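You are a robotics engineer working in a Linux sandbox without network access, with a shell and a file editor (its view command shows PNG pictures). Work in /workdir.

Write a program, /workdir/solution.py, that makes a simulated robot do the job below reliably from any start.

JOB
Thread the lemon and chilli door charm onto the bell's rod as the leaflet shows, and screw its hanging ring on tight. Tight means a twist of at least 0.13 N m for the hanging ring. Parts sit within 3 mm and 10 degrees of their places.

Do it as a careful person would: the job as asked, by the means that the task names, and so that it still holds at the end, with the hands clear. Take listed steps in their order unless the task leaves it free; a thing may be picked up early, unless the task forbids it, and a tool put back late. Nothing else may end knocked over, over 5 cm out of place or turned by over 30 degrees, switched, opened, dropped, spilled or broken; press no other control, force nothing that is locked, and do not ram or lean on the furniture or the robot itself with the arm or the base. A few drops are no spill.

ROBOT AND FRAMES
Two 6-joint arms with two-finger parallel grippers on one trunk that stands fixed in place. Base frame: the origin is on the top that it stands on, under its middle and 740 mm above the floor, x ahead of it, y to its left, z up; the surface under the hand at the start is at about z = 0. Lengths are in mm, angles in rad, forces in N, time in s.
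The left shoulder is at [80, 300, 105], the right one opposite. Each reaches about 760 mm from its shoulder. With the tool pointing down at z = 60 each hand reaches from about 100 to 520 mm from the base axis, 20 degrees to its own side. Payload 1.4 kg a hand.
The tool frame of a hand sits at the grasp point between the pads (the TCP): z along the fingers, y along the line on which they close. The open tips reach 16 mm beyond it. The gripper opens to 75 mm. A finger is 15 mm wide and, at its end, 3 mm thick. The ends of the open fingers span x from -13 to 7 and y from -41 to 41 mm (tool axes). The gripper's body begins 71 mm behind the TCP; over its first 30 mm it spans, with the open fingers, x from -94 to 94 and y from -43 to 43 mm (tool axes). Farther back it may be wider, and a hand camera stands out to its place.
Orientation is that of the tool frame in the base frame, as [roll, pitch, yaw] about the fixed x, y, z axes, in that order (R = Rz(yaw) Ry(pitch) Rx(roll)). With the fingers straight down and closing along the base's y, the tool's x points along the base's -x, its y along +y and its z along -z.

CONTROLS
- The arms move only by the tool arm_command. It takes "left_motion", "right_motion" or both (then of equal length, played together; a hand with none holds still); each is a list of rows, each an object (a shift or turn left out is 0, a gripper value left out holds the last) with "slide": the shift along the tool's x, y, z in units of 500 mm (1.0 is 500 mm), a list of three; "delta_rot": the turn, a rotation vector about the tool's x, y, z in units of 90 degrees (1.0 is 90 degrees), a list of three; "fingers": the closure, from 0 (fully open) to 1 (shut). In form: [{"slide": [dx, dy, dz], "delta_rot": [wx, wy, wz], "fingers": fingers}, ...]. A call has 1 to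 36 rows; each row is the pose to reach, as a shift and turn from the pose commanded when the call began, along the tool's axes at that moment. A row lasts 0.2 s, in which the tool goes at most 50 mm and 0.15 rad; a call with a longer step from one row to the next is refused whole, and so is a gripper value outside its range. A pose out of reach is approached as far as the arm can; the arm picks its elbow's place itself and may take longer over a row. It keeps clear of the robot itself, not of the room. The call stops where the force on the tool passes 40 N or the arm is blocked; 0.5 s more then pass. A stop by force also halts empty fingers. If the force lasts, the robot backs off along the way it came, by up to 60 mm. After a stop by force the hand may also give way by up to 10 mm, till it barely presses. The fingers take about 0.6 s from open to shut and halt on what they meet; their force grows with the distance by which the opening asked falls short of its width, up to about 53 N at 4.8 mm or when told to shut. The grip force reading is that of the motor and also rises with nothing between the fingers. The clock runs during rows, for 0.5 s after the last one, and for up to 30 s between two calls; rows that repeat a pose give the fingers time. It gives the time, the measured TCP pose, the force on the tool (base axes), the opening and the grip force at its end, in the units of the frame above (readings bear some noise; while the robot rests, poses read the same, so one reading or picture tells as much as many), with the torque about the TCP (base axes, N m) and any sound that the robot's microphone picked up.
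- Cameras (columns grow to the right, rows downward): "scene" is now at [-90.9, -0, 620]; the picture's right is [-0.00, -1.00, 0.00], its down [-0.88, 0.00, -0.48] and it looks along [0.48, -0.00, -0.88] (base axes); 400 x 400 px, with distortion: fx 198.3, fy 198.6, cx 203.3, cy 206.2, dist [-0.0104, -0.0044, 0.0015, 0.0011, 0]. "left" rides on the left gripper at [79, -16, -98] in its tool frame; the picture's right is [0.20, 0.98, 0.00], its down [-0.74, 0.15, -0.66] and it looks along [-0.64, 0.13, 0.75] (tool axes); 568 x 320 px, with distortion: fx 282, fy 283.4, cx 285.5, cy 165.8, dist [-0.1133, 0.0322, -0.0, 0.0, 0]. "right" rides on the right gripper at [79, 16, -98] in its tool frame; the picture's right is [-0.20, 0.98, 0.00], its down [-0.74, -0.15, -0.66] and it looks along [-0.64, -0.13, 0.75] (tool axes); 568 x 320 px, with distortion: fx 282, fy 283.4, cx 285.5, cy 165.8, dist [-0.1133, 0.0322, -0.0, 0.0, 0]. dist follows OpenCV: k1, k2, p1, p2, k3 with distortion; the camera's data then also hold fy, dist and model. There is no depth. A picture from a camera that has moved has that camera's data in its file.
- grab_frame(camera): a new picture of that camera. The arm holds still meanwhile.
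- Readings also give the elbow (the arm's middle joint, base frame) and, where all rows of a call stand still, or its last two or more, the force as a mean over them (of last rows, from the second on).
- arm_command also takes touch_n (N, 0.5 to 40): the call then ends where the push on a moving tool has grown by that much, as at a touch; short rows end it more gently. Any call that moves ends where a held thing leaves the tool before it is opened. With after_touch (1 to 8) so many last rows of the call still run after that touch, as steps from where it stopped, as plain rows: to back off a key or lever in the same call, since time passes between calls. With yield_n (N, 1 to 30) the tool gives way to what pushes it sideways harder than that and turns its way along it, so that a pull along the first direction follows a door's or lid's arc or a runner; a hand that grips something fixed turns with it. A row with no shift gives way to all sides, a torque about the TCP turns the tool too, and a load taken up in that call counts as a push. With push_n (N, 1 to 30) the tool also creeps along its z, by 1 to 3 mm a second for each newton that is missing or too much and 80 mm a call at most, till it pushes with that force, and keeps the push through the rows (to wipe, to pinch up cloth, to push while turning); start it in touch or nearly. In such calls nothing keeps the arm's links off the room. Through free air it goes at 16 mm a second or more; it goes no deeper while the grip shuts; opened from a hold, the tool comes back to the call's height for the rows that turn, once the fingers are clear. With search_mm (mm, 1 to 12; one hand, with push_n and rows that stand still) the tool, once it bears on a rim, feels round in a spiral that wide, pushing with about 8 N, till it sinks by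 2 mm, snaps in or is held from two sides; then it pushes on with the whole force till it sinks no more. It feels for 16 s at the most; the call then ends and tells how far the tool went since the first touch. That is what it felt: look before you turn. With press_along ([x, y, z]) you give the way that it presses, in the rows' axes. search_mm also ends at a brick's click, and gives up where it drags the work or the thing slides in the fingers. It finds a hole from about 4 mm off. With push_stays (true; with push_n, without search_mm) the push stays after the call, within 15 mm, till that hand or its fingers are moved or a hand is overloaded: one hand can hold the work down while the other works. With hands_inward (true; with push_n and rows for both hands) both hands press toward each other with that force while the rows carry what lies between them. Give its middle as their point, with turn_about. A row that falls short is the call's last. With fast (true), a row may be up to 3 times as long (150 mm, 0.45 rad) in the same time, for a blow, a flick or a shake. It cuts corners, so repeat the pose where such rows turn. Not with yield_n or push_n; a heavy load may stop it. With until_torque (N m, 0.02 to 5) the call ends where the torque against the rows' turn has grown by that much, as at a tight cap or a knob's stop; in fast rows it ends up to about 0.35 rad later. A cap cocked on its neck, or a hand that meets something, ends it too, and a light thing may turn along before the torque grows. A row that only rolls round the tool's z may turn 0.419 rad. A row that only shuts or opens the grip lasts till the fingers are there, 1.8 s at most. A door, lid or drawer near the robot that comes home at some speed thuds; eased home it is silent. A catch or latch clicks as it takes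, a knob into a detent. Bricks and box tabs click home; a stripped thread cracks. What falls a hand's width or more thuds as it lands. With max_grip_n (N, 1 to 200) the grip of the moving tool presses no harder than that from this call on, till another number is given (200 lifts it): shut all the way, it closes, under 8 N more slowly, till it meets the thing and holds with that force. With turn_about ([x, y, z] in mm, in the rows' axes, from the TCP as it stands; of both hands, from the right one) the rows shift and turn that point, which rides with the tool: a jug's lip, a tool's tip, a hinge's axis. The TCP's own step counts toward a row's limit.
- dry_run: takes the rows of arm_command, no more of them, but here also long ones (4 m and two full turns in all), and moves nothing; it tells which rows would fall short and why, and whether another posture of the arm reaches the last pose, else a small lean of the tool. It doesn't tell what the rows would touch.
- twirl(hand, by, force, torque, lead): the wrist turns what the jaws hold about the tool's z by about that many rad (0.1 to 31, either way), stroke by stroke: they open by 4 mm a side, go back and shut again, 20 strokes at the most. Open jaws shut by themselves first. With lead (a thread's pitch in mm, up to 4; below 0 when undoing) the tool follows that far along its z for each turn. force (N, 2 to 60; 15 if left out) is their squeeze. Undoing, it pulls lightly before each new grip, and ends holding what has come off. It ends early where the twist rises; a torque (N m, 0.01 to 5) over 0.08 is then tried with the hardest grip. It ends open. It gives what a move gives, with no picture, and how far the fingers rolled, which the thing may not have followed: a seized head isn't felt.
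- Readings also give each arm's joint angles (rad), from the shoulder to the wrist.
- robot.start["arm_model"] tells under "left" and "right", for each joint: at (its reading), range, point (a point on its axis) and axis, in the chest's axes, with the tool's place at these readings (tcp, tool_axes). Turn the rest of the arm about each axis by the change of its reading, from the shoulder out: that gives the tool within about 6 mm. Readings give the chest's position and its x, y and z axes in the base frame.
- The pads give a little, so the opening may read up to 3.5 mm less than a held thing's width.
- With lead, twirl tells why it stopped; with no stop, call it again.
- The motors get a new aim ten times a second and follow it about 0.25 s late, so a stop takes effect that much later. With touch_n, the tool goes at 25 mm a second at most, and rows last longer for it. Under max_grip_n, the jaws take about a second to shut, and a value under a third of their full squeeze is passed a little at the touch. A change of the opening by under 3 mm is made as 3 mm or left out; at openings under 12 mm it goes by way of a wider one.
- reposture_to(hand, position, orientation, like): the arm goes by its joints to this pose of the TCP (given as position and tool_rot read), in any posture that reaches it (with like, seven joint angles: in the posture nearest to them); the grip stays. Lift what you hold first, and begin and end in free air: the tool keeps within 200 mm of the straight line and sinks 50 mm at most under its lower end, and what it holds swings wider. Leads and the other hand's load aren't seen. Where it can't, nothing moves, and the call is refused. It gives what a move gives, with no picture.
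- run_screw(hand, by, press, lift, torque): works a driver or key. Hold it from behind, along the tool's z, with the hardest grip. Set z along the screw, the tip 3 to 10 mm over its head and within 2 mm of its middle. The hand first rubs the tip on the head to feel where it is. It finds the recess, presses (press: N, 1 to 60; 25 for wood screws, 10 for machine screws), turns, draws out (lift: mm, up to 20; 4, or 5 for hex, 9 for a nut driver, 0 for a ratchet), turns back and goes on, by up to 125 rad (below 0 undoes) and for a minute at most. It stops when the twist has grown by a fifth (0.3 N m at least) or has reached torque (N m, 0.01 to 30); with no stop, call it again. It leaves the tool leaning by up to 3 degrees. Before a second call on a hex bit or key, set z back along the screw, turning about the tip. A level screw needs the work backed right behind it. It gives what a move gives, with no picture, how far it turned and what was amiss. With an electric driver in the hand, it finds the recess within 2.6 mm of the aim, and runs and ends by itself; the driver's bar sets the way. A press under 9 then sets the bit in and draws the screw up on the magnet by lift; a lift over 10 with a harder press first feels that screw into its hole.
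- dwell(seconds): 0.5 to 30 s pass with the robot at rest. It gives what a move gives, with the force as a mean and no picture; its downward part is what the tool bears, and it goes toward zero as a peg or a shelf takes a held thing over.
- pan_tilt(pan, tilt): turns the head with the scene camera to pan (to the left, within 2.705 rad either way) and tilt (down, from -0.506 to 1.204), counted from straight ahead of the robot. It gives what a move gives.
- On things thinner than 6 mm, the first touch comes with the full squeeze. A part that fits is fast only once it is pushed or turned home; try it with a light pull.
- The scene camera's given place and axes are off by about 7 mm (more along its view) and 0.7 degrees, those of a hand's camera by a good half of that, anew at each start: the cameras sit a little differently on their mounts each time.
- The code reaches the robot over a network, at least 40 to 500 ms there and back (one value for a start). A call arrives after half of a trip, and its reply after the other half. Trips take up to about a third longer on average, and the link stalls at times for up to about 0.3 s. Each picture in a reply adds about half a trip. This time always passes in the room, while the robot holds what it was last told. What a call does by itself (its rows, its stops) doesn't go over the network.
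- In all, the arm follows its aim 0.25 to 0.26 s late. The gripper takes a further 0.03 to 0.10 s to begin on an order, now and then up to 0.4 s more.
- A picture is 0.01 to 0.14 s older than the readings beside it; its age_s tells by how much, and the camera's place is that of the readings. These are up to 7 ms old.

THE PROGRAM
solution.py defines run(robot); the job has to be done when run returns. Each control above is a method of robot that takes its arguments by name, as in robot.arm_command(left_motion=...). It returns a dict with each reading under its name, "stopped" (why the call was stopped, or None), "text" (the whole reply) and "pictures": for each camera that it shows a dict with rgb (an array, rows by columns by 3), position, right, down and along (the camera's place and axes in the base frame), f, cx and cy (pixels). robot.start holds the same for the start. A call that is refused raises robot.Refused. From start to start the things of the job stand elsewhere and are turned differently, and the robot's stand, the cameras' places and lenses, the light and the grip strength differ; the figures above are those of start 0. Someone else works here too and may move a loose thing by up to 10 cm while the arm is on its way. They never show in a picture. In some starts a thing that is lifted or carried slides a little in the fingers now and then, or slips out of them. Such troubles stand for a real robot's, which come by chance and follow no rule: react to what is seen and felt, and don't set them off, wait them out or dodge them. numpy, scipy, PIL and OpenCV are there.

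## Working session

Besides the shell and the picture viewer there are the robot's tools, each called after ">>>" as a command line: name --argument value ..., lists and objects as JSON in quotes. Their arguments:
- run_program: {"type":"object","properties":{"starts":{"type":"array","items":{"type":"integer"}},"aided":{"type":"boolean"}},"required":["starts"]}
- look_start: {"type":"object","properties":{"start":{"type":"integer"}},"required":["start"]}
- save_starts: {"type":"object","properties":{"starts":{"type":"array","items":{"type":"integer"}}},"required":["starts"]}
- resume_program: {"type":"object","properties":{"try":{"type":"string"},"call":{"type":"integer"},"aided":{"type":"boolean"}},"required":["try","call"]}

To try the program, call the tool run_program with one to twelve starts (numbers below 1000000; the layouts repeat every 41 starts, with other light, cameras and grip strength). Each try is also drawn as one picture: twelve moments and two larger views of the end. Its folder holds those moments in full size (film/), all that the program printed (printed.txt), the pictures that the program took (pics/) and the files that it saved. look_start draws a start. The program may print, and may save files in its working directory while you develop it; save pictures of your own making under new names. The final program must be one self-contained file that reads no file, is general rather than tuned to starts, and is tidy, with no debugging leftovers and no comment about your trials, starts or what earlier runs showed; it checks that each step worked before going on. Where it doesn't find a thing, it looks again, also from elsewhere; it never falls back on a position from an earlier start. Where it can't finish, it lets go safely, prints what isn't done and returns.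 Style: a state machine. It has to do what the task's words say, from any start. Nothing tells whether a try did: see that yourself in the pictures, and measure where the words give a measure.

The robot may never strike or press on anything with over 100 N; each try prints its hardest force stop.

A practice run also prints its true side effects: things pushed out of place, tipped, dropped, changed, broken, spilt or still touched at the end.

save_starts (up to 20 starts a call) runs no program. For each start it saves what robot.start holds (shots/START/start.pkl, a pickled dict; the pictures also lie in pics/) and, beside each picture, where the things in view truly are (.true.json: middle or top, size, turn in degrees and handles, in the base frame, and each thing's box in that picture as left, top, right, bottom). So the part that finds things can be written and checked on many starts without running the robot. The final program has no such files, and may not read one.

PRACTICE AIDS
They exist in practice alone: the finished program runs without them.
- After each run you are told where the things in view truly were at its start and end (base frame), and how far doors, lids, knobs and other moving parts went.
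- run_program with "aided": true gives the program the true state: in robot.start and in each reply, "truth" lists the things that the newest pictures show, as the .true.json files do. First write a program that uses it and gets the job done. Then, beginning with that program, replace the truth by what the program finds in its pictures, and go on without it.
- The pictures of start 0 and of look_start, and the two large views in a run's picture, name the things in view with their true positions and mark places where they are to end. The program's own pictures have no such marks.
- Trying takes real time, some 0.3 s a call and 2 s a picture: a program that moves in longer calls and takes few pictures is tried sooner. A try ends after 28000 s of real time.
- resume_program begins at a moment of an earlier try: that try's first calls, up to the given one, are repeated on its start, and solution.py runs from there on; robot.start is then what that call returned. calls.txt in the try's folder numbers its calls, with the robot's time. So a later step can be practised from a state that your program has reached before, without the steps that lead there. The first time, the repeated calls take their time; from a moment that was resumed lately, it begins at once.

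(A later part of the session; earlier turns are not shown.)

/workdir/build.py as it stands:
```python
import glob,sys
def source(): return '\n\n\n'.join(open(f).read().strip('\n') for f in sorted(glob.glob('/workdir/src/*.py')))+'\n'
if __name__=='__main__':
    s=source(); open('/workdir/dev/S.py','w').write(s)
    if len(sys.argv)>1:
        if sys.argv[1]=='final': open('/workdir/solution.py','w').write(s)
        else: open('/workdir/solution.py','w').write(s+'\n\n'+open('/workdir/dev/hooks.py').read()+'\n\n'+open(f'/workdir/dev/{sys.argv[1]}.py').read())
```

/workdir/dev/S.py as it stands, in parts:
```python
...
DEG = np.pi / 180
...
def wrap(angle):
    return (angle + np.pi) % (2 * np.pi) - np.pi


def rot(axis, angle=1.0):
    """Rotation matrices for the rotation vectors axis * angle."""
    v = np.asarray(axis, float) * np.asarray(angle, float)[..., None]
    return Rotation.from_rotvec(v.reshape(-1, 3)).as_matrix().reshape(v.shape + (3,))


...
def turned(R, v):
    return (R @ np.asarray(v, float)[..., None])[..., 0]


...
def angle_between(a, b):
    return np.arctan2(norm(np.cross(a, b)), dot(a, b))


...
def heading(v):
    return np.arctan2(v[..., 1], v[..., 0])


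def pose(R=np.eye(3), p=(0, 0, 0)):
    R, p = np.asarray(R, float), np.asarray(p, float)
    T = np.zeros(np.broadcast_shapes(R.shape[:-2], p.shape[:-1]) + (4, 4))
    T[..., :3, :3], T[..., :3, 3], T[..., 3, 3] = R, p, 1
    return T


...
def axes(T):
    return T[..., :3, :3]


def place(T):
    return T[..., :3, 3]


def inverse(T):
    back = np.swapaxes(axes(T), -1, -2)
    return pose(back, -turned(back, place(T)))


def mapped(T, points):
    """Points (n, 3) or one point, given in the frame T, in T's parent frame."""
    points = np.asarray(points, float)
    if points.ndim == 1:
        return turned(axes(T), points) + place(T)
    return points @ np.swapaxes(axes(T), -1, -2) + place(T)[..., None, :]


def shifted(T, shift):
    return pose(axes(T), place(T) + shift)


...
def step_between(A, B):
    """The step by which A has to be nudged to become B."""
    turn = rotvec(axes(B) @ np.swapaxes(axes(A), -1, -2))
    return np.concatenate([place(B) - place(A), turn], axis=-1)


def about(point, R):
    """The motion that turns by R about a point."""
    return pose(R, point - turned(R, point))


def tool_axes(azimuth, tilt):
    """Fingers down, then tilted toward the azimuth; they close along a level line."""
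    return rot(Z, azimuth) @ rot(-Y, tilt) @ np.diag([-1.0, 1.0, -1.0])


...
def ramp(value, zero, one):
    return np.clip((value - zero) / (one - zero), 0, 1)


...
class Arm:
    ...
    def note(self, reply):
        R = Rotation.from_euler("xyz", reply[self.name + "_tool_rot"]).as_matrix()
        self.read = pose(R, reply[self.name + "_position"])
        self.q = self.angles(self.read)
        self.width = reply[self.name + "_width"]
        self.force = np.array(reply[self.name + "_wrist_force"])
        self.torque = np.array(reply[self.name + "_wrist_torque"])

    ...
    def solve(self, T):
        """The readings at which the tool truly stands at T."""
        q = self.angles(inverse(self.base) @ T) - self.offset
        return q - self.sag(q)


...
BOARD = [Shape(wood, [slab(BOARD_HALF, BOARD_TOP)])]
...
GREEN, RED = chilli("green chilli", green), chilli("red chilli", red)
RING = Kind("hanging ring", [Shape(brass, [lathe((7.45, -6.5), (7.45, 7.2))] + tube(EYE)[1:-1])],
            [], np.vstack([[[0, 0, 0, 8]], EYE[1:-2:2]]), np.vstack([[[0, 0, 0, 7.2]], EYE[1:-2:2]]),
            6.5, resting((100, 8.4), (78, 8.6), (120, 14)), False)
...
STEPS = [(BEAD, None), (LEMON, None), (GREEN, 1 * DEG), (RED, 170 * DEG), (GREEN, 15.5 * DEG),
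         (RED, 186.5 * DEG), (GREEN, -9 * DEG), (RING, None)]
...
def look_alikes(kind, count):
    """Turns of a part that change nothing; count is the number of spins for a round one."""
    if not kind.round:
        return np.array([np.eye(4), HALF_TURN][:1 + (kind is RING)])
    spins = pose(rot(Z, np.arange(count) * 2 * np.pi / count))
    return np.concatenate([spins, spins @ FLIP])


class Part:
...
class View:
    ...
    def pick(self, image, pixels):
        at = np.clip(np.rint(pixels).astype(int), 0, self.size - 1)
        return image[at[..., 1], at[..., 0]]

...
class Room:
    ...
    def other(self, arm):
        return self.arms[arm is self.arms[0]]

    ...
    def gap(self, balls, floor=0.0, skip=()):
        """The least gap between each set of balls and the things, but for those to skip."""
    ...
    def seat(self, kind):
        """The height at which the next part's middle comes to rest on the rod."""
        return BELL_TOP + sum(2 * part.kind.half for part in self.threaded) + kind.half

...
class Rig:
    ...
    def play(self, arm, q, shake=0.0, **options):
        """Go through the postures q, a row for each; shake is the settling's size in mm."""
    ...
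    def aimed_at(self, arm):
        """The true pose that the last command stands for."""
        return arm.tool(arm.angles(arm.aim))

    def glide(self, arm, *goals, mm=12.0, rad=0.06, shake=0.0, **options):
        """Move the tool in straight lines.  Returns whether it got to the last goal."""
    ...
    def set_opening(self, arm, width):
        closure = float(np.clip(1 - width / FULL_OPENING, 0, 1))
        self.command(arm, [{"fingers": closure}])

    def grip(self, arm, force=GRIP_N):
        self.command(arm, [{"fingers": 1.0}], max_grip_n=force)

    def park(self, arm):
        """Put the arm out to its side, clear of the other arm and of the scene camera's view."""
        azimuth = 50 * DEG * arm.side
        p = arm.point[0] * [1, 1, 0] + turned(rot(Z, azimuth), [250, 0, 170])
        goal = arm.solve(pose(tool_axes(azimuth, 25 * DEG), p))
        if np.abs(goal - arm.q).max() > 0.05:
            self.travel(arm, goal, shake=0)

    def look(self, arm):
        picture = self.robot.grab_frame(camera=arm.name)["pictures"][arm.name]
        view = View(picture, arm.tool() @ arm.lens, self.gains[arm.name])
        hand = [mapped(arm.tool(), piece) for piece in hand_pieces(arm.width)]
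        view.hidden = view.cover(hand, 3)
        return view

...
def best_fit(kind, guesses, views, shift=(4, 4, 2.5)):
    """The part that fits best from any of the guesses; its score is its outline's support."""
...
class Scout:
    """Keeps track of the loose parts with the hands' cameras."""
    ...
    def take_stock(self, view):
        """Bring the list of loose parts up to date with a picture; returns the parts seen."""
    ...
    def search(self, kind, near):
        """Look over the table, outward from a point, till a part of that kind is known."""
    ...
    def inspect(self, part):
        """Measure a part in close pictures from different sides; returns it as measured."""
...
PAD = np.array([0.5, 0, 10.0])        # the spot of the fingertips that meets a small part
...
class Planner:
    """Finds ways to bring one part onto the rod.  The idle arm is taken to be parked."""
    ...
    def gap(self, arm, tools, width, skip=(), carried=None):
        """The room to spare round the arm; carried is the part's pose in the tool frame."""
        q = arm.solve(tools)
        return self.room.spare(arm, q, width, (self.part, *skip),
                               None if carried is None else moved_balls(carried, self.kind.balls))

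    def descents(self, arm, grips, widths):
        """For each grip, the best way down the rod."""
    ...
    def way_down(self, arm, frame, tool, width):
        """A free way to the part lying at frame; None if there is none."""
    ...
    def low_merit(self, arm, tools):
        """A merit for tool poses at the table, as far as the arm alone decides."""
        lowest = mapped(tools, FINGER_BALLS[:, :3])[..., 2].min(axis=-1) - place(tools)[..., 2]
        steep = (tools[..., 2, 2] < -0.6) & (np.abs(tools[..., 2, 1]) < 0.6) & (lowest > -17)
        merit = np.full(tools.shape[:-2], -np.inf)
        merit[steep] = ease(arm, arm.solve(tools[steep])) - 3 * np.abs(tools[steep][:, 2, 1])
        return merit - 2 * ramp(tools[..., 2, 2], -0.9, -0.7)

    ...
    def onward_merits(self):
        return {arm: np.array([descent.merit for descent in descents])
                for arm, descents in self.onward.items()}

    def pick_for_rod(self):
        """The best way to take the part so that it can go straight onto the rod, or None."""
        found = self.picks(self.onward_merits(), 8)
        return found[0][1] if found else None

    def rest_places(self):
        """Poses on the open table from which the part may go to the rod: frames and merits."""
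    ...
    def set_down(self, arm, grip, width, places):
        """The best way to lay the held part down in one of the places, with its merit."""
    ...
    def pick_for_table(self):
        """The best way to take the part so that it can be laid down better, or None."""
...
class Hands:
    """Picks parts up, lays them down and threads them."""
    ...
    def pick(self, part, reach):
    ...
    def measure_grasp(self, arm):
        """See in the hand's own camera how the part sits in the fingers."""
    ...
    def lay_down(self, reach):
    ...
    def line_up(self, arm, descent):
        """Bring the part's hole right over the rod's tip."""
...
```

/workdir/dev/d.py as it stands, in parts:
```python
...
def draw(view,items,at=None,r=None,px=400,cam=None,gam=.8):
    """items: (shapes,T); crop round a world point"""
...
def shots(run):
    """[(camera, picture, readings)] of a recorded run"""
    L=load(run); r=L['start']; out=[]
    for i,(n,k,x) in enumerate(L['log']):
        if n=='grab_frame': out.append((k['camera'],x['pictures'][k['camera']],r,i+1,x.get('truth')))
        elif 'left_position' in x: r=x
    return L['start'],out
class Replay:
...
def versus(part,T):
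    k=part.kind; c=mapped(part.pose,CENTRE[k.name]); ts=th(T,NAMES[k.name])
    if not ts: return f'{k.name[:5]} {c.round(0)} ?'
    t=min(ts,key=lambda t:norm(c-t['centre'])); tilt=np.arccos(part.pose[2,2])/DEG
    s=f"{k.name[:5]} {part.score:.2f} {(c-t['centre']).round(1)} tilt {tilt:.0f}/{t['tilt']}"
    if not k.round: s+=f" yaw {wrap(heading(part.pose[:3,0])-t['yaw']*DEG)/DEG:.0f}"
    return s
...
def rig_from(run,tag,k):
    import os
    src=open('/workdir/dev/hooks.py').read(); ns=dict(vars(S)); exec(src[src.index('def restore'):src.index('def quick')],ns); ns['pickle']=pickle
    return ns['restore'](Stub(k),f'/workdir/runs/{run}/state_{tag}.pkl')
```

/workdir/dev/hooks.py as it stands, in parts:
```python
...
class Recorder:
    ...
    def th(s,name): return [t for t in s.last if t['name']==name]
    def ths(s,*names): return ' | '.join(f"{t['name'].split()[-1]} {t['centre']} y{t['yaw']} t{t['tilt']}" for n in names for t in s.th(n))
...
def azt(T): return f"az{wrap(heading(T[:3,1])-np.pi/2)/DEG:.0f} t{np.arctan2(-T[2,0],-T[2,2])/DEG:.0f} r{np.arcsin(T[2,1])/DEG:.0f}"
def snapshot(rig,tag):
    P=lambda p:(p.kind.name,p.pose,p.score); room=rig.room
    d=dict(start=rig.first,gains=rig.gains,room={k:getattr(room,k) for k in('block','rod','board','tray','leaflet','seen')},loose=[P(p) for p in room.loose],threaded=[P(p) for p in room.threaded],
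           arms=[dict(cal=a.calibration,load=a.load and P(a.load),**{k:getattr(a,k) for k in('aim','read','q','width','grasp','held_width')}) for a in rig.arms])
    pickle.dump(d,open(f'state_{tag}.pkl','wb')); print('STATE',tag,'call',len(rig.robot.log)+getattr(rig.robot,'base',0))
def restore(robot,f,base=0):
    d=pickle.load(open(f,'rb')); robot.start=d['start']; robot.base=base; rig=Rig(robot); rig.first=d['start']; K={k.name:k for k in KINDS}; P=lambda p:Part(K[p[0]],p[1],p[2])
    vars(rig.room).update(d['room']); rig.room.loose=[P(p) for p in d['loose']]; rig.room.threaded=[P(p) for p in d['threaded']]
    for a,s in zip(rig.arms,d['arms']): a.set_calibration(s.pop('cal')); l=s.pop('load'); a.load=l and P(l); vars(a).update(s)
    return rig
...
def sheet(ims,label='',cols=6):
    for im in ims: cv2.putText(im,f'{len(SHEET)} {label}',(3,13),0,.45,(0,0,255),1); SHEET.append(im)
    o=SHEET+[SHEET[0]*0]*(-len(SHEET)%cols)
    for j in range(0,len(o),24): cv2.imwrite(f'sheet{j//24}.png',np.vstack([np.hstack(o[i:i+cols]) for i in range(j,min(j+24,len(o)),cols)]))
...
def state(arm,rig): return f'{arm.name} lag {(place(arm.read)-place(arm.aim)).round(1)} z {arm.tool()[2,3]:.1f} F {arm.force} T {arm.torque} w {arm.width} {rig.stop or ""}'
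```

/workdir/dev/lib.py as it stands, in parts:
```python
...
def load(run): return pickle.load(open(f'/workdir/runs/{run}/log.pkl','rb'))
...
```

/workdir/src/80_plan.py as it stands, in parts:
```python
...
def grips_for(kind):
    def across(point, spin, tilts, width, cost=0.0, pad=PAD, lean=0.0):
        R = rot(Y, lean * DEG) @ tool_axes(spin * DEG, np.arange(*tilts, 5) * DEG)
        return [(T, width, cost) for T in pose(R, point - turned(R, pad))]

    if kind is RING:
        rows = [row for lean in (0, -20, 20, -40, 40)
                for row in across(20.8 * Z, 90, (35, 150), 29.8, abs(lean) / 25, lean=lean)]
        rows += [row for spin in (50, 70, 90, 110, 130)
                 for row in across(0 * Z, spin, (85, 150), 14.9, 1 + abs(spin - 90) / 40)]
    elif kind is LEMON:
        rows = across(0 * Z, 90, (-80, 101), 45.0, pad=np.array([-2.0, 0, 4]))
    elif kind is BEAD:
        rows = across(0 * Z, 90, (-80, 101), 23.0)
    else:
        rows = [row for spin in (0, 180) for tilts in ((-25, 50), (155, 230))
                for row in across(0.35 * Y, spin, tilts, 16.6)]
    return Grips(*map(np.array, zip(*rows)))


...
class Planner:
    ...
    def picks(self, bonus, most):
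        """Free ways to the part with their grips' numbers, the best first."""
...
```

```bash
cd /workdir && cat > dev/e3.py <<'E'
def fetch(robot,rig,scout,hands,kind,yaw):
    room=rig.room
    for _ in range(3):
        part=scout.search(kind,place(room.tray if kind in(GREEN,RED) else room.board))[0]
        part=scout.inspect(part); print(versus(robot,kind,part.pose),round(part.score,2))
        P=Planner(room,part,yaw)
        if kind is RING:
            t=angle_between(P.grips.tool[:,:3,2],-Z); P.grips.cost[:]+=3*ramp(t,68*DEG,95*DEG)
        r=P.pick_for_rod(); direct=r is not None
        r=r or P.pick_for_table(); arm=r.arm; print('  pick',arm.name,azt(r.way[-1]),r.opening,direct,'grip',azt(inverse(r.frame)@r.way[-1]),place(inverse(r.frame)@r.way[-1]))
        hands.pick(part,r); g=arm.grasp; s=hands.measure_grasp(arm); d=step_between(g,arm.grasp)
        print('  held',arm.width,round(s,2),d[:3].round(1),(d[3:]/DEG).round(1),versus(robot,kind,arm.tool()@arm.grasp))
        if direct: return arm,P.descents(arm,[inverse(arm.grasp)],[r.width])[0]
        hands.lay_down(P.set_down(arm,inverse(arm.grasp),r.width,P.rest_places())[1])
def thread(robot,rig,scout,hands,arm,d):
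    kind=arm.load.kind; room=rig.room
    hands.line_up(arm,d); top=rig.aimed_at(arm); print('  top',state(arm,rig),'depth',d.depth)
    for z in (7,15,d.depth-1.5):
        rig.glide(arm,shifted(top,-z*Z),mm=3); print('  down',state(arm,rig))
    part=arm.load; part.pose=arm.tool()@arm.grasp; part.pose[2,3]=room.seat(kind); room.threaded.append(part); arm.load=None
    rig.set_opening(arm,arm.width+14)
    rig.glide(arm,top); v=rig.look(room.other(arm)); print('  ',versus(robot,kind,part.pose),robot.ths('bell rod'))
@recorded
def run(robot):
    rig=restore(robot,'/workdir/runs/015_start10/state_5.pkl',233); scout=Scout(rig); hands=Hands(rig,scout); room=rig.room
    arm,d=fetch(robot,rig,scout,hands,*STEPS[6]); thread(robot,rig,scout,hands,arm,d); rig.park(rig.room.other(arm)); snapshot(rig,6)
    arm,d=fetch(robot,rig,scout,hands,RING,None); snapshot(rig,7)
    tool=d.top@inverse(arm.grasp); az=heading(tool[:3,1])-np.pi/2; want=heading(place(room.rod)-arm.point[0])+45*DEG
    d=d._replace(top=pose(rot(Z,want-az)@axes(d.top),place(d.top)))
    hands.line_up(arm,d); print(azt(arm.tool()),versus(robot,RING,arm.tool()@arm.grasp)); snapshot(rig,8)
E
python build.py e3
```

```text
(no output)
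```

>>> resume_program --try "015_start10" --call 233 --aided true

```text
start 10: the program ran to its end; ended at 627 s after 39 calls; force stops 0; side effects: none; picture: runs/016_start10/film.png
truly, at the start (base frame, mm): coal bead middle [229.0, 249.0, 18.0], turned 174.0 degrees; resin lemon middle [228.0, 185.0, 35.0], turned -57.0 degrees; resin chilli middle [192.0, -208.0, 11.0], turned -84.0 degrees; resin chilli middle [321.0, -209.0, 11.0], turned -95.0 degrees; resin chilli middle [231.0, -211.0, 11.0], turned 86.0 degrees; resin chilli middle [278.0, -209.0, 11.0], turned -86.0 degrees; resin chilli middle [360.0, -211.0, 11.0], turned 94.0 degrees; hanging ring middle [190.0, 96.0, 11.0], turned 129.0 degrees; chilli tray middle [276.0, -210.0, 6.0], turned -90.0 degrees; lemon board middle [246.0, 190.0, 12.0], turned -90.0 degrees; charm leaflet middle [547.0, 90.0, 133.0], turned -93.0 degrees; bell rod middle [236.0, -10.0, 114.0], turned -90.0 degrees; threading block middle [236.0, -10.0, 14.0], turned -90.0 degrees
truly, at the end (base frame, mm): coal bead middle [235.0, -10.0, 68.0], turned -160.0 degrees; resin lemon middle [236.0, -10.0, 101.0], turned -156.0 degrees; resin chilli middle [239.0, -14.0, 133.0], turned -91.0 degrees; resin chilli middle [234.0, -6.0, 147.0], turned 79.0 degrees; resin chilli middle [238.0, -14.0, 189.0], turned -102.0 degrees; resin chilli middle [234.0, -7.0, 175.0], turned 95.0 degrees; resin chilli middle [239.0, -13.0, 161.0], turned -78.0 degrees; hanging ring middle [190.0, 96.0, 11.0], turned 129.0 degrees; lemon board middle [246.0, 190.0, 12.0], turned -90.0 degrees; bell rod middle [236.0, -10.0, 114.0], turned -90.0 degrees; threading block middle [236.0, -10.0, 14.0], turned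 -90.0 degrees; chilli tray middle [276.0, -210.0, 6.0], turned -90.0 degrees; charm leaflet middle [547.0, 90.0, 133.0], turned -93.0 degrees
green [ 218. -364.    7.] err [-3.9 -3.5  0. ] tilt 7/0 yaw 2 0.87
  pick right az46 t24 r-7 32.6 True grip az180 t25 r-0 [ 3.81  0.85 13.24]
  held 16.3 0.8 [-0.5 -0.6 -2. ] [-3.1  1.6 -2.5] green [ 200. -373.   69.] err [-2.5 -2.5  1.5] tilt 6/6 yaw 2
   sight 0.73 0.81 [84. 70.] [14. 16.] miss [-24.7   4.7   7.5] lean [ 1.3 -0.9] tip [237.7  -8.4 207.1]
   sight 0.81 0.83 [102.  82.] [20. 17.] miss [-0.1 -0.9  8.5] lean [ 0.1 -0.8] tip [237.   -8.4 206.9]
  top right lag [-0.4 -0.2  0.7] z 235.1 F [ 0.8 -1.3 -0.3] T [-0.01 -0.02  0.02] w 16.1  depth 34.0
  down right lag [ 0.   0.1 -1.1] z 226.3 F [0.  1.7 1. ] T [0.   0.01 0.02] w 16.1 
  down right lag [-0.5  0.  -1. ] z 218.4 F [1.9 2.4 2.9] T [-0.05  0.05  0.01] w 16.1 
  down right lag [-0.7  0.2 -0.6] z 201.3 F [1.  1.5 1. ] T [-0.05 -0.04  0.02] w 16.1 
   green [238. -13. 189.] err [ 0.1  1.1 -0. ] tilt 0/0 yaw 3 rod [236.0, -10.0, 114.0] y-90.0 t0
STATE 6 call 264
hangi [188.  97.  11.] err [-2.   1.1 -0. ] tilt 79/80 yaw 0 0.88
Traceback (most recent call last):
  File "solution.py", line 1877, in run
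    try: f(r)
         ~^^^
  File "solution.py", line 1966, in run
    arm,d=fetch(robot,rig,scout,hands,RING,None); snapshot(rig,7)
          ~~~~~^^^^^^^^^^^^^^^^^^^^^^^^^^^^^^^^^
  File "solution.py", line 1949, in fetch
    r=r or P.pick_for_table(); arm=r.arm; print('  pick',arm.name,azt(r.way[-1]),r.opening,direct,'grip',azt(inverse(r.frame)@r.way[-1]),place(inverse(r.frame)@r.way[-1]))
                                   ^^^^^
AttributeError: 'NoneType' object has no attribute 'arm'

calls 39 t 627.0 real 107 cpu 19
```

```bash
cd /workdir/dev && cat > t13.py <<'E'
from d import *
rig=rig_from('016_start10',6,10); room=rig.room
part=[p for p in room.loose if p.kind is RING][0]; T=part.pose; print(T, place(room.board), place(room.block))
P=Planner(room,part,None)
for arm in rig.arms:
    print(arm.name,'onward',[(azt(g),round(d.merit,1)) for g,d in zip(P.grips.tool,P.onward[arm]) if np.isfinite(d.merit)][:24], np.isfinite(P.onward_merits()[arm]).sum())
    for f in T@look_alikes(RING,1):
        tools=f@P.grips.tool; m=P.low_merit(arm,tools)
        print('  low',[(azt(inverse(f)@t),azt(t),round(x,1),P.way_down(arm,f,t,w) is not None) for t,x,w in list(zip(tools,m,P.grips.width))[:23] if np.isfinite(x)])
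E
python t13.py; ls ../runs/016_start10/pics | tail -5
```

```text
[[ -0.87   0.1    0.48 181.31]
 [  0.4   -0.43   0.81  87.47]
 [  0.28   0.9    0.34   8.48]
 [  0.     0.     0.     1.  ]] [246. 190.   0.] [236. -10.   0.]
left onward [('az90 t35 r0', np.float64(-0.1)), ('az90 t40 r0', np.float64(-0.1)), ('az90 t45 r0', np.float64(-0.1)), ('az90 t50 r0', np.float64(-0.1)), ('az90 t55 r0', np.float64(-0.1)), ('az90 t60 r0', np.float64(-0.1)), ('az90 t65 r0', np.float64(-0.1)), ('az90 t70 r0', np.float64(-0.1)), ('az90 t75 r0', np.float64(-0.1)), ('az90 t80 r0', np.float64(-0.0)), ('az90 t85 r0', np.float64(-0.0)), ('az90 t90 r0', np.float64(-0.1)), ('az90 t95 r0', np.float64(-0.0)), ('az90 t100 r0', np.float64(-0.1)), ('az90 t105 r0', np.float64(-0.3)), ('az90 t110 r0', np.float64(-1.0)), ('az90 t35 r-20', np.float64(-0.1)), ('az90 t40 r-20', np.float64(-0.2)), ('az90 t45 r-20', np.float64(-0.1)), ('az90 t50 r-20', np.float64(-0.1)), ('az90 t55 r-20', np.float64(-0.0)), ('az90 t60 r-20', np.float64(-0.0)), ('az90 t65 r-20', np.float64(-0.1)), ('az90 t70 r-20', np.float64(-0.1))] 88
  low []
  low [('az90 t35 r0', 'az65 t-34 r16', np.float64(-1.9), False), ('az90 t40 r0', 'az65 t-29 r16', np.float64(-1.5), False), ('az90 t45 r0', 'az65 t-24 r16', np.float64(-1.1), False), ('az90 t50 r0', 'az65 t-19 r16', np.float64(-0.9), False), ('az90 t55 r0', 'az65 t-14 r16', np.float64(-0.9), False), ('az90 t60 r0', 'az65 t-9 r16', np.float64(-0.9), False), ('az90 t65 r0', 'az65 t-4 r16', np.float64(-1.0), False), ('az90 t70 r0', 'az65 t1 r16', np.float64(-1.4), False), ('az90 t75 r0', 'az65 t6 r16', np.float64(-2.1), False)]
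right onward [('az90 t35 r0', np.float64(-0.1)), ('az90 t40 r0', np.float64(-0.1)), ('az90 t45 r0', np.float64(-0.1)), ('az90 t50 r0', np.float64(-0.1)), ('az90 t55 r0', np.float64(-0.1)), ('az90 t60 r0', np.float64(-0.1)), ('az90 t65 r0', np.float64(-0.1)), ('az90 t70 r0', np.float64(-0.1)), ('az90 t75 r0', np.float64(-0.1)), ('az90 t80 r0', np.float64(-0.0)), ('az90 t85 r0', np.float64(-0.0)), ('az90 t90 r0', np.float64(-0.1)), ('az90 t95 r0', np.float64(-0.0)), ('az90 t100 r0', np.float64(-0.1)), ('az90 t105 r0', np.float64(-0.4)), ('az90 t110 r0', np.float64(-1.2)), ('az90 t35 r-20', np.float64(-0.2)), ('az90 t40 r-20', np.float64(-0.1)), ('az90 t45 r-20', np.float64(-0.1)), ('az90 t50 r-20', np.float64(-0.0)), ('az90 t55 r-20', np.float64(-0.0)), ('az90 t60 r-20', np.float64(-0.1)), ('az90 t65 r-20', np.float64(-0.1)), ('az90 t70 r-20', np.float64(-0.1))] 94
  low []
  low [('az90 t65 r0', 'az65 t-4 r16', np.float64(-2.2), False), ('az90 t70 r0', 'az65 t1 r16', np.float64(-0.9), False), ('az90 t75 r0', 'az65 t6 r16', np.float64(-0.9), False), ('az90 t80 r0', 'az65 t11 r16', np.float64(-0.9), False), ('az90 t85 r0', 'az65 t16 r16', np.float64(-0.9), False), ('az90 t90 r0', 'az65 t21 r16', np.float64(-0.9), False), ('az90 t95 r0', 'az65 t26 r16', np.float64(-1.2), False), ('az90 t100 r0', 'az65 t31 r16', np.float64(-1.6), False), ('az90 t105 r0', 'az65 t36 r16', np.float64(-2.1), False), ('az90 t110 r0', 'az65 t41 r16', np.float64(-2.6), False), ('az90 t115 r0', 'az65 t46 r16', np.float64(-2.9), False), ('az90 t120 r0', 'az65 t51 r16', np.float64(-2.9), False)]
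313_left.png
316_left.json
316_left.png
318_left.json
318_left.png
```

```bash
cd /workdir/dev && cat > t13.py <<'E'
from d import *
rig=rig_from('016_start10',6,10); room=rig.room
L=load('016_start10'); R=Replay('016_start10'); R.i=31; rig.robot=R
st,sh=shots('016_start10'); V=[]
for cam,p,r,i,_ in sh[-2:]:
    for a in rig.arms: a.note(r)
    a=rig.arms[cam=='right']; rig.robot=type('R',(),{'grab_frame':lambda s,camera:{'pictures':{cam:p}}})(); V.append(rig.look(a))
G=[p.pose for v in V for p in Scout(rig).take_stock(v) if p.kind is RING]
part=best_fit(RING,G,V); print(part.pose,part.score); pickle.dump(part.pose,open('ring10.pkl','wb'))
cv2.imwrite('v.png',np.hstack([draw(v,[(RING.shapes,part.pose),(BOARD,room.board)],mapped(part.pose,14*Z),45,500) for v in V])[...,::-1])
room.loose=[part]; T=part.pose
P=Planner(room,part,None)
for arm in rig.arms:
    for f in T@look_alikes(RING,1):
        tools=f@P.grips.tool; m=P.low_merit(arm,tools)
        print('  low',[(azt(inverse(f)@t),azt(t),round(float(x),1),P.way_down(arm,f,t,w) is not None,[round(float(P.gap(arm,shifted(t,l*Z)[None],w+9)[0]),1) for l in (0,4)]) for t,x,w in list(zip(tools,m,P.grips.width))[:23:2] if np.isfinite(x)])
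E
python t13.py
```

```text
[[ -0.58   0.09   0.81 176.11]
 [  0.71  -0.43   0.56  89.25]
 [  0.4    0.9    0.18   8.55]
 [  0.     0.     0.     1.  ]] 0.8843734532203164
  low []
  low [('az90 t35 r0', 'az39 t-43 r24', -3.2, False, [-44.0, -40.0]), ('az90 t45 r0', 'az39 t-33 r24', -2.6, False, [-26.2, -22.2]), ('az90 t55 r0', 'az39 t-23 r24', -1.8, False, [-10.2, -6.2]), ('az90 t65 r0', 'az39 t-13 r24', -1.3, False, [-3.1, -1.4]), ('az90 t75 r0', 'az39 t-3 r24', -1.2, False, [-2.3, -2.5]), ('az90 t85 r0', 'az39 t7 r24', -1.2, False, [-20.2, -21.0]), ('az90 t95 r0', 'az39 t17 r24', -1.5, False, [-37.3, -35.5]), ('az90 t105 r0', 'az39 t27 r24', -2.3, False, [-40.2, -41.0]), ('az90 t115 r0', 'az39 t37 r24', -3.7, False, [-18.5, -18.6])]
  low []
  low [('az90 t65 r0', 'az39 t-13 r24', -1.5, False, [-7.6, -5.4]), ('az90 t75 r0', 'az39 t-3 r24', -1.2, False, [-2.3, 1.7]), ('az90 t85 r0', 'az39 t7 r24', -1.2, False, [-19.5, -20.9]), ('az90 t95 r0', 'az39 t17 r24', -1.4, False, [-37.2, -35.5]), ('az90 t105 r0', 'az39 t27 r24', -2.0, False, [-31.1, -30.7]), ('az90 t115 r0', 'az39 t37 r24', -2.8, False, [-15.1, -12.8]), ('az90 t125 r0', 'az39 t47 r24', -3.2, False, [-5.3, -8.9])]
```

View /workdir/dev/v.png

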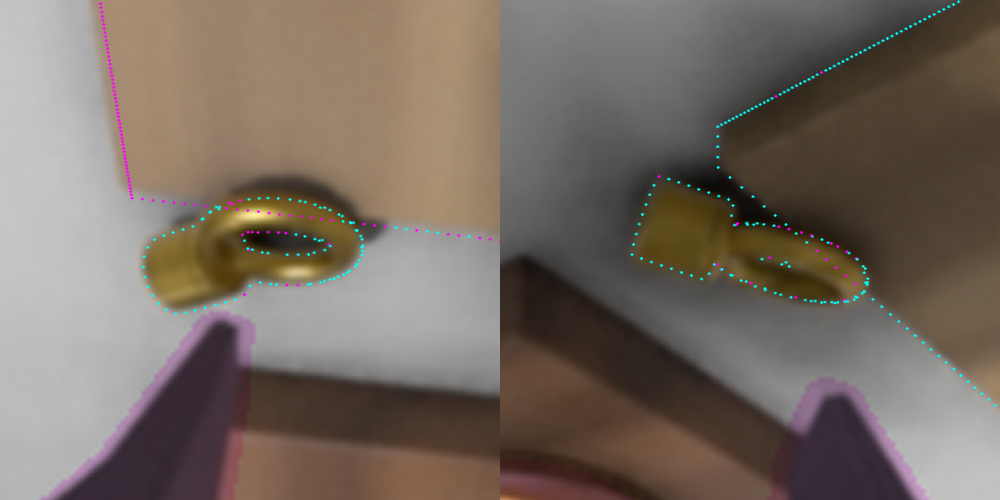

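```bash
cd /workdir && python - <<'E'
s=open('src/80_plan.py').read()
s=s.replace("""        rows += [row for spin in (50, 70, 90, 110, 130)
""","""        rows += [row for off in (-24, -12, 12, 24)
                 for row in across(20.8 * Z, 90 + off, (35, 115),
                                   5.6 + 24.2 * np.cos(off * DEG), abs(off) / 12)]
        rows += [row for spin in (50, 70, 90, 110, 130)
""")
open('src/80_plan.py','w').write(s)
E
python build.py && cd dev && cat > t13.py <<'E'
from d import *
rig=rig_from('016_start10',6,10); room=rig.room
part=Part(RING,pickle.load(open('ring10.pkl','rb'))); room.loose=[part]
t=time.time(); P=Planner(room,part,None); print(time.time()-t)
for m,r in P.picks(P.onward_merits(),12): print(round(m,1),r.arm.name,azt(r.way[-1]),azt(inverse(r.frame)@r.way[-1]),r.opening-r.width,place(r.way[-1]))
E
python t13.py
```

```text
3.400134563446045
-1.9 left az37 t-4 r12 az78 t75 r0 16.0 [195.15  99.93  23.11]
-2.2 left az37 t-9 r12 az78 t70 r0 16.0 [195.82 100.47  23.97]
-2.2 left az37 t-14 r12 az78 t65 r0 16.0 [196.47 101.01  23.76]
-2.7 left az37 t-19 r12 az78 t60 r0 16.0 [197.09 101.55  25.47]
```

```bash
cd /workdir && sed -i "s#runs/015_start10/state_5.pkl',233#runs/016_start10/state_6.pkl',264#; s#^    arm,d=fetch(robot,rig,scout,hands,\*STEPS\[6\]).*##" dev/e3.py && python build.py e3 && head -5 runs/016_start10/calls.txt && tail -12 runs/016_start10/calls.txt | cut -c1-150
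```

```text
1 3.0 s arm_command
2 5.9 s arm_command
3 11.1 s arm_command
4 11.2 s grab_frame
5 15.1 s arm_command
261 596.6 s arm_command
262 597.8 s arm_command
263 597.9 s grab_frame
264 602.9 s arm_command
265 608.4 s arm_command
266 614.3 s arm_command
267 614.4 s grab_frame
268 618.4 s arm_command
269 622.2 s arm_command
270 622.3 s grab_frame
271 627.0 s arm_command
272 627.1 s grab_frame
```

>>> resume_program --try "016_start10" --call 264 --aided true

```text
start 10: the program ran to its end; ended at 680 s after 28 calls; force stops 0; side effects: charm ring is still touched; picture: runs/017_start10/film.png
truly, at the start (base frame, mm): coal bead middle [229.0, 249.0, 18.0], turned 174.0 degrees; resin lemon middle [228.0, 185.0, 35.0], turned -57.0 degrees; resin chilli middle [192.0, -208.0, 11.0], turned -84.0 degrees; resin chilli middle [321.0, -209.0, 11.0], turned -95.0 degrees; resin chilli middle [231.0, -211.0, 11.0], turned 86.0 degrees; resin chilli middle [278.0, -209.0, 11.0], turned -86.0 degrees; resin chilli middle [360.0, -211.0, 11.0], turned 94.0 degrees; hanging ring middle [190.0, 96.0, 11.0], turned 129.0 degrees; chilli tray middle [276.0, -210.0, 6.0], turned -90.0 degrees; lemon board middle [246.0, 190.0, 12.0], turned -90.0 degrees; charm leaflet middle [547.0, 90.0, 133.0], turned -93.0 degrees; bell rod middle [236.0, -10.0, 114.0], turned -90.0 degrees; threading block middle [236.0, -10.0, 14.0], turned -90.0 degrees
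truly, at the end (base frame, mm): resin chilli middle [234.0, -6.0, 147.0], turned 79.0 degrees; resin chilli middle [238.0, -14.0, 189.0], turned -102.0 degrees; resin chilli middle [234.0, -7.0, 175.0], turned 95.0 degrees; resin chilli middle [239.0, -13.0, 161.0], turned -78.0 degrees; hanging ring middle [235.0, -10.0, 237.0], turned 85.0 degrees; bell rod middle [236.0, -10.0, 114.0], turned -90.0 degrees; threading block middle [236.0, -10.0, 14.0], turned -90.0 degrees; chilli tray middle [276.0, -210.0, 6.0], turned -90.0 degrees; lemon board middle [246.0, 190.0, 12.0], turned -90.0 degrees; charm leaflet middle [547.0, 90.0, 133.0], turned -93.0 degrees
hangi [187.  97.  10.] err [-3.2  1.5 -0.7] tilt 80/80 yaw -1 0.89
  pick left az36 t-10 r11 45.2711719377581 True grip az78 t70 r-0 [ -3.06 -11.75  25.22]
  held 28.3 0.93 [ 0.6 -0.1  0.3] [ 2.7 -2.6 -2.1] hangi [195.  95.  70.] err [-2.2  1.8  0.2] tilt 77/78 yaw 180
STATE 7 call 278
   sight 0.93 0.84 [131.  40.] [22. 14.] miss [-2.1  0.6  9.2] lean [ 2.2 -0.4] tip [236.   -8.2 208.5]
   sight 0.94 0.78 [128.  43.] [20. 14.] miss [-0.7 -1.3  7.7] lean [0.3 0.4] tip [236.1  -8.5 208.5]
   sight 0.94 0.76 [129.  44.] [19. 14.] miss [-0.3 -0.1  8.2] lean [-0.2  0.1] tip [236.1  -8.2 208.6]
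az-10 t69 r4 hangi [236.  -8. 238.] err [0.7 1.8 0.8] tilt 0/1 yaw 180
STATE 8 call 292
calls 28 t 680.0 real 87 cpu 13
```

View /workdir/runs/017_start10/sheet0.png

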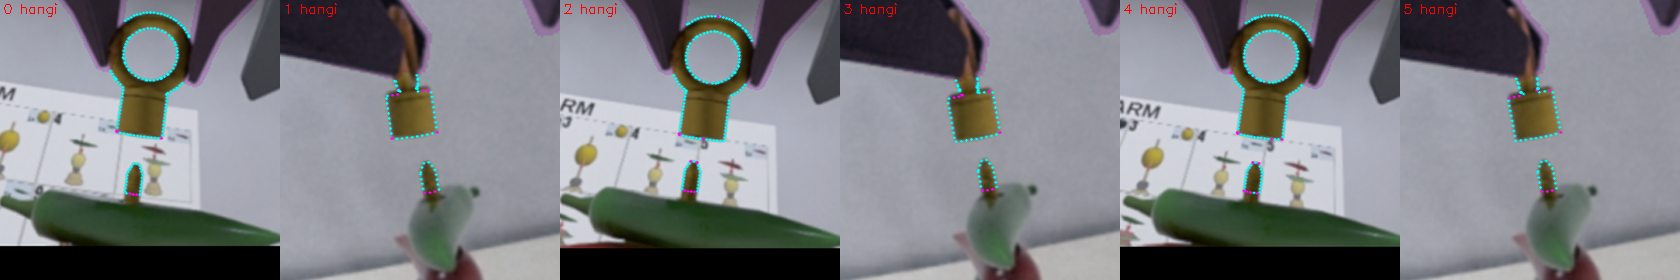

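```bash
cd /workdir/dev && python - <<'E'
from d import *
L=load('017_start10')
r=[x for n,k,x in L['log'] if n=='arm_command'][-1]
print({k:v for k,v in r.items() if k not in('pictures','truth')})
r=[x for n,k,x in L['log'] if n=='grab_frame'][-1]
for t in r['truth']: print(t)
E
```

```text
{'stopped': None, 't': 680.0, 'left_position': [221.8, -11.8, 254.2], 'left_tool_rot': [-3.102, 1.232, 3.025], 'left_wrist_force': [-0.3, 0.5, -0.9], 'left_wrist_torque': [-0.01, 0.02, 0.01], 'left_width': 28.3, 'left_gripper_force': 21.1, 'left_joint angles': [1.497, -0.075, 0.0, 1.71, 0.923, 2.733, 0.962], 'left_elbow': [60.0, 299.9, 367.9], 'right_position': [238.6, -75.5, 250.6], 'right_tool_rot': [-3.096, 1.08, -1.386], 'right_wrist_force': [-1.2, 0.7, -1.1], 'right_wrist_torque': [-0.01, -0.01, 0.0], 'right_width': 75.0, 'right_gripper_force': 0.1, 'right_joint angles': [0.471, -0.314, 0.0, 1.826, 1.073, 0.586, -0.953], 'right_elbow': [5.2, -328.1, 356.0], "left joints allow a turn about the tool's z of": [3.142, -1.047], 'chest position': [-0.1, 0.0, 104.8], 'chest axes': [[1.0, 0.0, 0.0], [0.0, 1.0, 0.0], [0.0, 0.0, 1.0]], 'head pan, tilt': [-0.147, 0.923]}
{'name': 'resin lemon', 'centre': [236.0, -10.0, 101.0], 'size': [45.0, 45.0, 50.0], 'yaw': -156.0, 'tilt': 0, 'foot_top_z': [76.0, 126.0]}
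{'name': 'resin chilli', 'centre': [239.0, -14.0, 133.0], 'size': [99.0, 21.0, 14.0], 'yaw': -91.0, 'tilt': 0, 'foot_top_z': [126.0, 140.0]}
{'name': 'resin chilli', 'centre': [234.0, -6.0, 147.0], 'size': [99.0, 21.0, 14.0], 'yaw': 79.0, 'tilt': 0, 'foot_top_z': [140.0, 154.0]}
{'name': 'resin chilli', 'centre': [238.0, -14.0, 189.0], 'size': [99.0, 21.0, 14.0], 'yaw': -102.0, 'tilt': 0, 'foot_top_z': [182.0, 196.0]}
{'name': 'resin chilli', 'centre': [234.0, -7.0, 175.0], 'size': [99.0, 21.0, 14.0], 'yaw': 95.0, 'tilt': 0, 'foot_top_z': [168.0, 182.0]}
{'name': 'resin chilli', 'centre': [239.0, -13.0, 161.0], 'size': [99.0, 21.0, 14.0], 'yaw': -78.0, 'tilt': 0, 'foot_top_z': [154.0, 168.0]}
{'name': 'hanging ring', 'centre': [235.0, -10.0, 237.0], 'size': [31.0, 15.0, 43.0], 'yaw': 85.0, 'tilt': 1, 'foot_top_z': [215.0, 259.0]}
{'name': 'bell rod', 'centre': [236.0, -10.0, 114.0], 'size': [56.0, 56.0, 188.0], 'yaw': -90.0, 'tilt': 0, 'foot_top_z': [20.0, 208.0]}
{'name': 'threading block', 'centre': [236.0, -10.0, 14.0], 'size': [130.0, 130.0, 28.0], 'yaw': -90.0, 'tilt': 0, 'foot_top_z': [0.0, 28.0]}
{'name': 'chilli tray', 'centre': [276.0, -210.0, 6.0], 'size': [170.0, 240.0, 12.0], 'yaw': -90.0, 'tilt': 0, 'foot_top_z': [0.0, 12.0]}
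{'name': 'lemon board', 'centre': [246.0, 190.0, 12.0], 'size': [170.0, 160.0, 24.0], 'yaw': -90.0, 'tilt': 0, 'foot_top_z': [0.0, 24.0]}
{'name': 'charm leaflet', 'centre': [547.0, 90.0, 133.0], 'size': [420.0, 193.0, 265.0], 'yaw': -93.0, 'tilt': 0, 'foot_top_z': [0.0, 265.0]}
```

```bash
cd /workdir && cat >> dev/hooks.py <<'E'
def rep(robot,rig,arm,tag,pic=True):
    extra={k:v for k,v in robot.reply.items() if 'sound' in k or 'heard' in k}; st=state(arm,rig)
    v=rig.look(rig.room.other(arm)); R=(robot.th('hanging ring') or [None])[0]; C=sorted(robot.th('resin chilli'),key=lambda t:-t['centre'][2]); B=(robot.th('bell rod') or [None])[0]
    print(f'{tag:8s}',st[5:],'| ring',R and (R['centre'][:2],R['foot_top_z'][0],R['yaw'],R['tilt']),'ch',[int(c['yaw']) for c in C],'bell',B and (B['yaw'],B['tilt']),extra or '')
    if pic: sheet([draw(v,[],mapped(rig.room.rod,210*Z),40,280)],tag)
    return v
E
cat > dev/e4.py <<'E'
def turn(rig,arm,angle,sink=0,**o):
    T=rig.aimed_at(arm); c=place(rig.room.rod); n=int(abs(angle)/(5*DEG))+1; f=np.arange(1,n+1)/n
    return rig.play(arm,arm.solve(shifted(about(c,rot(Z,angle*f))@T,-sink*f[:,None]*Z)),**o)
@recorded
def run(robot):
    rig=restore(robot,'/workdir/runs/017_start10/state_8.pkl',292); room=rig.room; arm=rig.arms[0]
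    top=rig.aimed_at(arm)
    for z in (6,8,10,12,14,16,18):
        rig.glide(arm,shifted(top,-z*Z),mm=2); rep(robot,rig,arm,f'dn{z}')
        if (place(arm.read)-place(arm.aim))[2]>1.5: break
    snapshot(rig,9)
    for k in range(3): turn(rig,arm,-30*DEG); rep(robot,rig,arm,f'turn{k}')
    snapshot(rig,10)
    rig.set_opening(arm,45); rep(robot,rig,arm,'open'); snapshot(rig,11)
E
python build.py e4
```

```text
(no output)
```

>>> resume_program --try "017_start10" --call 292 --aided true

```text
start 10: the program ran to its end; ended at 697 s after 22 calls; force stops 0; side effects: none; picture: runs/018_start10/film.png
truly, at the start (base frame, mm): coal bead middle [229.0, 249.0, 18.0], turned 174.0 degrees; resin lemon middle [228.0, 185.0, 35.0], turned -57.0 degrees; resin chilli middle [192.0, -208.0, 11.0], turned -84.0 degrees; resin chilli middle [321.0, -209.0, 11.0], turned -95.0 degrees; resin chilli middle [231.0, -211.0, 11.0], turned 86.0 degrees; resin chilli middle [278.0, -209.0, 11.0], turned -86.0 degrees; resin chilli middle [360.0, -211.0, 11.0], turned 94.0 degrees; hanging ring middle [190.0, 96.0, 11.0], turned 129.0 degrees; chilli tray middle [276.0, -210.0, 6.0], turned -90.0 degrees; lemon board middle [246.0, 190.0, 12.0], turned -90.0 degrees; charm leaflet middle [547.0, 90.0, 133.0], turned -93.0 degrees; bell rod middle [236.0, -10.0, 114.0], turned -90.0 degrees; threading block middle [236.0, -10.0, 14.0], turned -90.0 degrees
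truly, at the end (base frame, mm): resin lemon middle [237.0, -10.0, 101.0], turned -158.0 degrees; resin chilli middle [239.0, -14.0, 133.0], turned -93.0 degrees; resin chilli middle [235.0, -7.0, 147.0], turned 77.0 degrees; resin chilli middle [238.0, -15.0, 189.0], turned -104.0 degrees; resin chilli middle [235.0, -7.0, 175.0], turned 93.0 degrees; resin chilli middle [240.0, -14.0, 161.0], turned -80.0 degrees; hanging ring middle [237.0, -11.0, 220.0], turned -4.0 degrees; bell rod middle [237.0, -11.0, 114.0], turned -92.0 degrees; threading block middle [236.0, -10.0, 14.0], turned -90.0 degrees; chilli tray middle [276.0, -210.0, 6.0], turned -90.0 degrees; lemon board middle [246.0, 190.0, 12.0], turned -90.0 degrees; charm leaflet middle [547.0, 90.0, 133.0], turned -93.0 degrees
dn6      lag [-0.9 -0.9 -1.2] z 241.9 F [-1.2 -1.7  0.3] T [ 0.   -0.01  0.  ] w 28.3  | ring ([235.0, -10.0], 209.0, 84.0, 1) ch [-102, 95, -78, 79, -91] bell (-90.0, 0) 
dn8      lag [-0.5 -0.9 -0.9] z 240.2 F [-1.  -1.2  1.1] T [0.02 0.01 0.02] w 28.3  | ring ([235.0, -10.0], 207.0, 84.0, 1) ch [-102, 95, -78, 79, -91] bell (-90.0, 0) 
dn10     lag [-0.9 -1.2 -0.2] z 238.9 F [ 0.3 -1.6  0.2] T [0.05 0.02 0.  ] w 28.3  | ring ([235.0, -10.0], 206.0, 84.0, 1) ch [-102, 95, -78, 79, -91] bell (-90.0, 0) 
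dn12     lag [-1.4 -1.4 -0.4] z 236.7 F [-0.1 -2.9  1.7] T [ 0.    0.06 -0.02] w 28.3  | ring ([235.0, -10.0], 203.0, 85.0, 1) ch [-102, 95, -78, 79, -91] bell (-90.0, 0) 
dn14     lag [-1.  -0.5 -0.7] z 234.4 F [-0.3 -1.3  0.7] T [0.03 0.04 0.03] w 28.3  | ring ([235.0, -10.0], 201.0, 84.0, 1) ch [-102, 95, -78, 79, -91] bell (-90.0, 0) 
dn16     lag [-0.5 -0.6 -0.5] z 232.6 F [-0.9 -2.4  1.5] T [ 0.   -0.02  0.  ] w 28.3  | ring ([236.0, -10.0], 200.0, 84.0, 1) ch [-102, 95, -78, 79, -91] bell (-90.0, 0) 
dn18     lag [-0.6 -0.3  0.8] z 231.9 F [-1.4 -1.   2. ] T [ 0.    0.08 -0.02] w 28.3  | ring ([235.0, -10.0], 199.0, 84.0, 0) ch [-102, 95, -78, 79, -91] bell (-90.0, 0) 
STATE 9 call 306
turn0    lag [ 0.6 -0.6  0.4] z 231.6 F [-1.7 -4.   3.7] T [0.03 0.1  0.12] w 28.3  | ring ([236.0, -11.0], 199.0, 55.0, 0) ch [-104, 94, -79, 77, -92] bell (-92.0, 0) 
turn1    lag [ 0.1 -0.3  0.4] z 231.6 F [-0.6 -2.5 -1.9] T [-0.06 -0.11  0.07] w 28.3  | ring ([236.0, -11.0], 199.0, 26.0, 0) ch [-104, 93, -80, 77, -93] bell (-92.0, 0) 
turn2    lag [ 1.3  0.4 -0.2] z 230.9 F [-2.6 -0.8 -2. ] T [ 0.   -0.03  0.11] w 28.3  | ring ([237.0, -10.0], 199.0, -4.0, 0) ch [-104, 93, -80, 77, -93] bell (-92.0, 0) 
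STATE 10 call 312
open     lag [ 0.7  0.7 -0.4] z 230.7 F [-2.2 -0.1 -1.2] T [-0.01 -0.06  0.09] w 45.2  | ring ([237.0, -11.0], 199.0, -4.0, 0) ch [-104, 93, -80, 77, -93] bell (-92.0, 0) 
STATE 11 call 314
calls 22 t 697.0 real 45 cpu 1
```

```bash
cd /workdir && cat >> dev/hooks.py <<'E'
def turn(rig,arm,angle,sink=0,step=5,**o):
    T=rig.aimed_at(arm); c=place(rig.room.rod); n=int(abs(angle)/(step*DEG))+1; f=np.arange(1,n+1)/n
    return rig.play(arm,arm.solve(shifted(about(c,rot(Z,angle*f))@T,-sink*f[:,None]*Z)),**o)
def eye_tool(rig,az,tilt,foot):
    R=tool_axes(az,tilt); return pose(R,mapped(rig.room.rod,(foot+27.3)*Z)-turned(R,PAD))
E
cat > dev/e4.py <<'E'
@recorded
def run(robot):
    rig=restore(robot,'/workdir/runs/018_start10/state_11.pkl',314); room=rig.room; arm=rig.arms[0]
    ring=arm.tool()@arm.grasp; arm.load=None; foot=place(ring)[2]-6.5; yaw=heading(ring[:3,0]); print(foot,yaw/DEG)
    radial=heading(place(room.rod)-arm.point[0]); tilt=50*DEG
    now=heading(arm.tool()[:3,1])-np.pi/2
    rig.glide(arm,eye_tool(rig,now,tilt,foot+3))
    for k in range(14):
        az=radial+45*DEG+wrap(4*(yaw-radial-45*DEG))/4; now=heading(rig.aimed_at(arm)[:3,1])-np.pi/2
        turn(rig,arm,az-now,step=7); rig.glide(arm,eye_tool(rig,az,tilt,foot),shake=.9)
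        rig.grip(arm); rep(robot,rig,arm,f'grip{k}',k<2); snapshot(rig,f'g{k}')
        turn(rig,arm,-90*DEG,.25); rep(robot,rig,arm,f'turn{k}'); yaw-=90*DEG; foot-=.25
        B=robot.th('bell rod')
        rig.set_opening(arm,45)
        if B and abs(B[0]['yaw']+92)>15: break
E
python build.py e4
```

```text
(no output)
```

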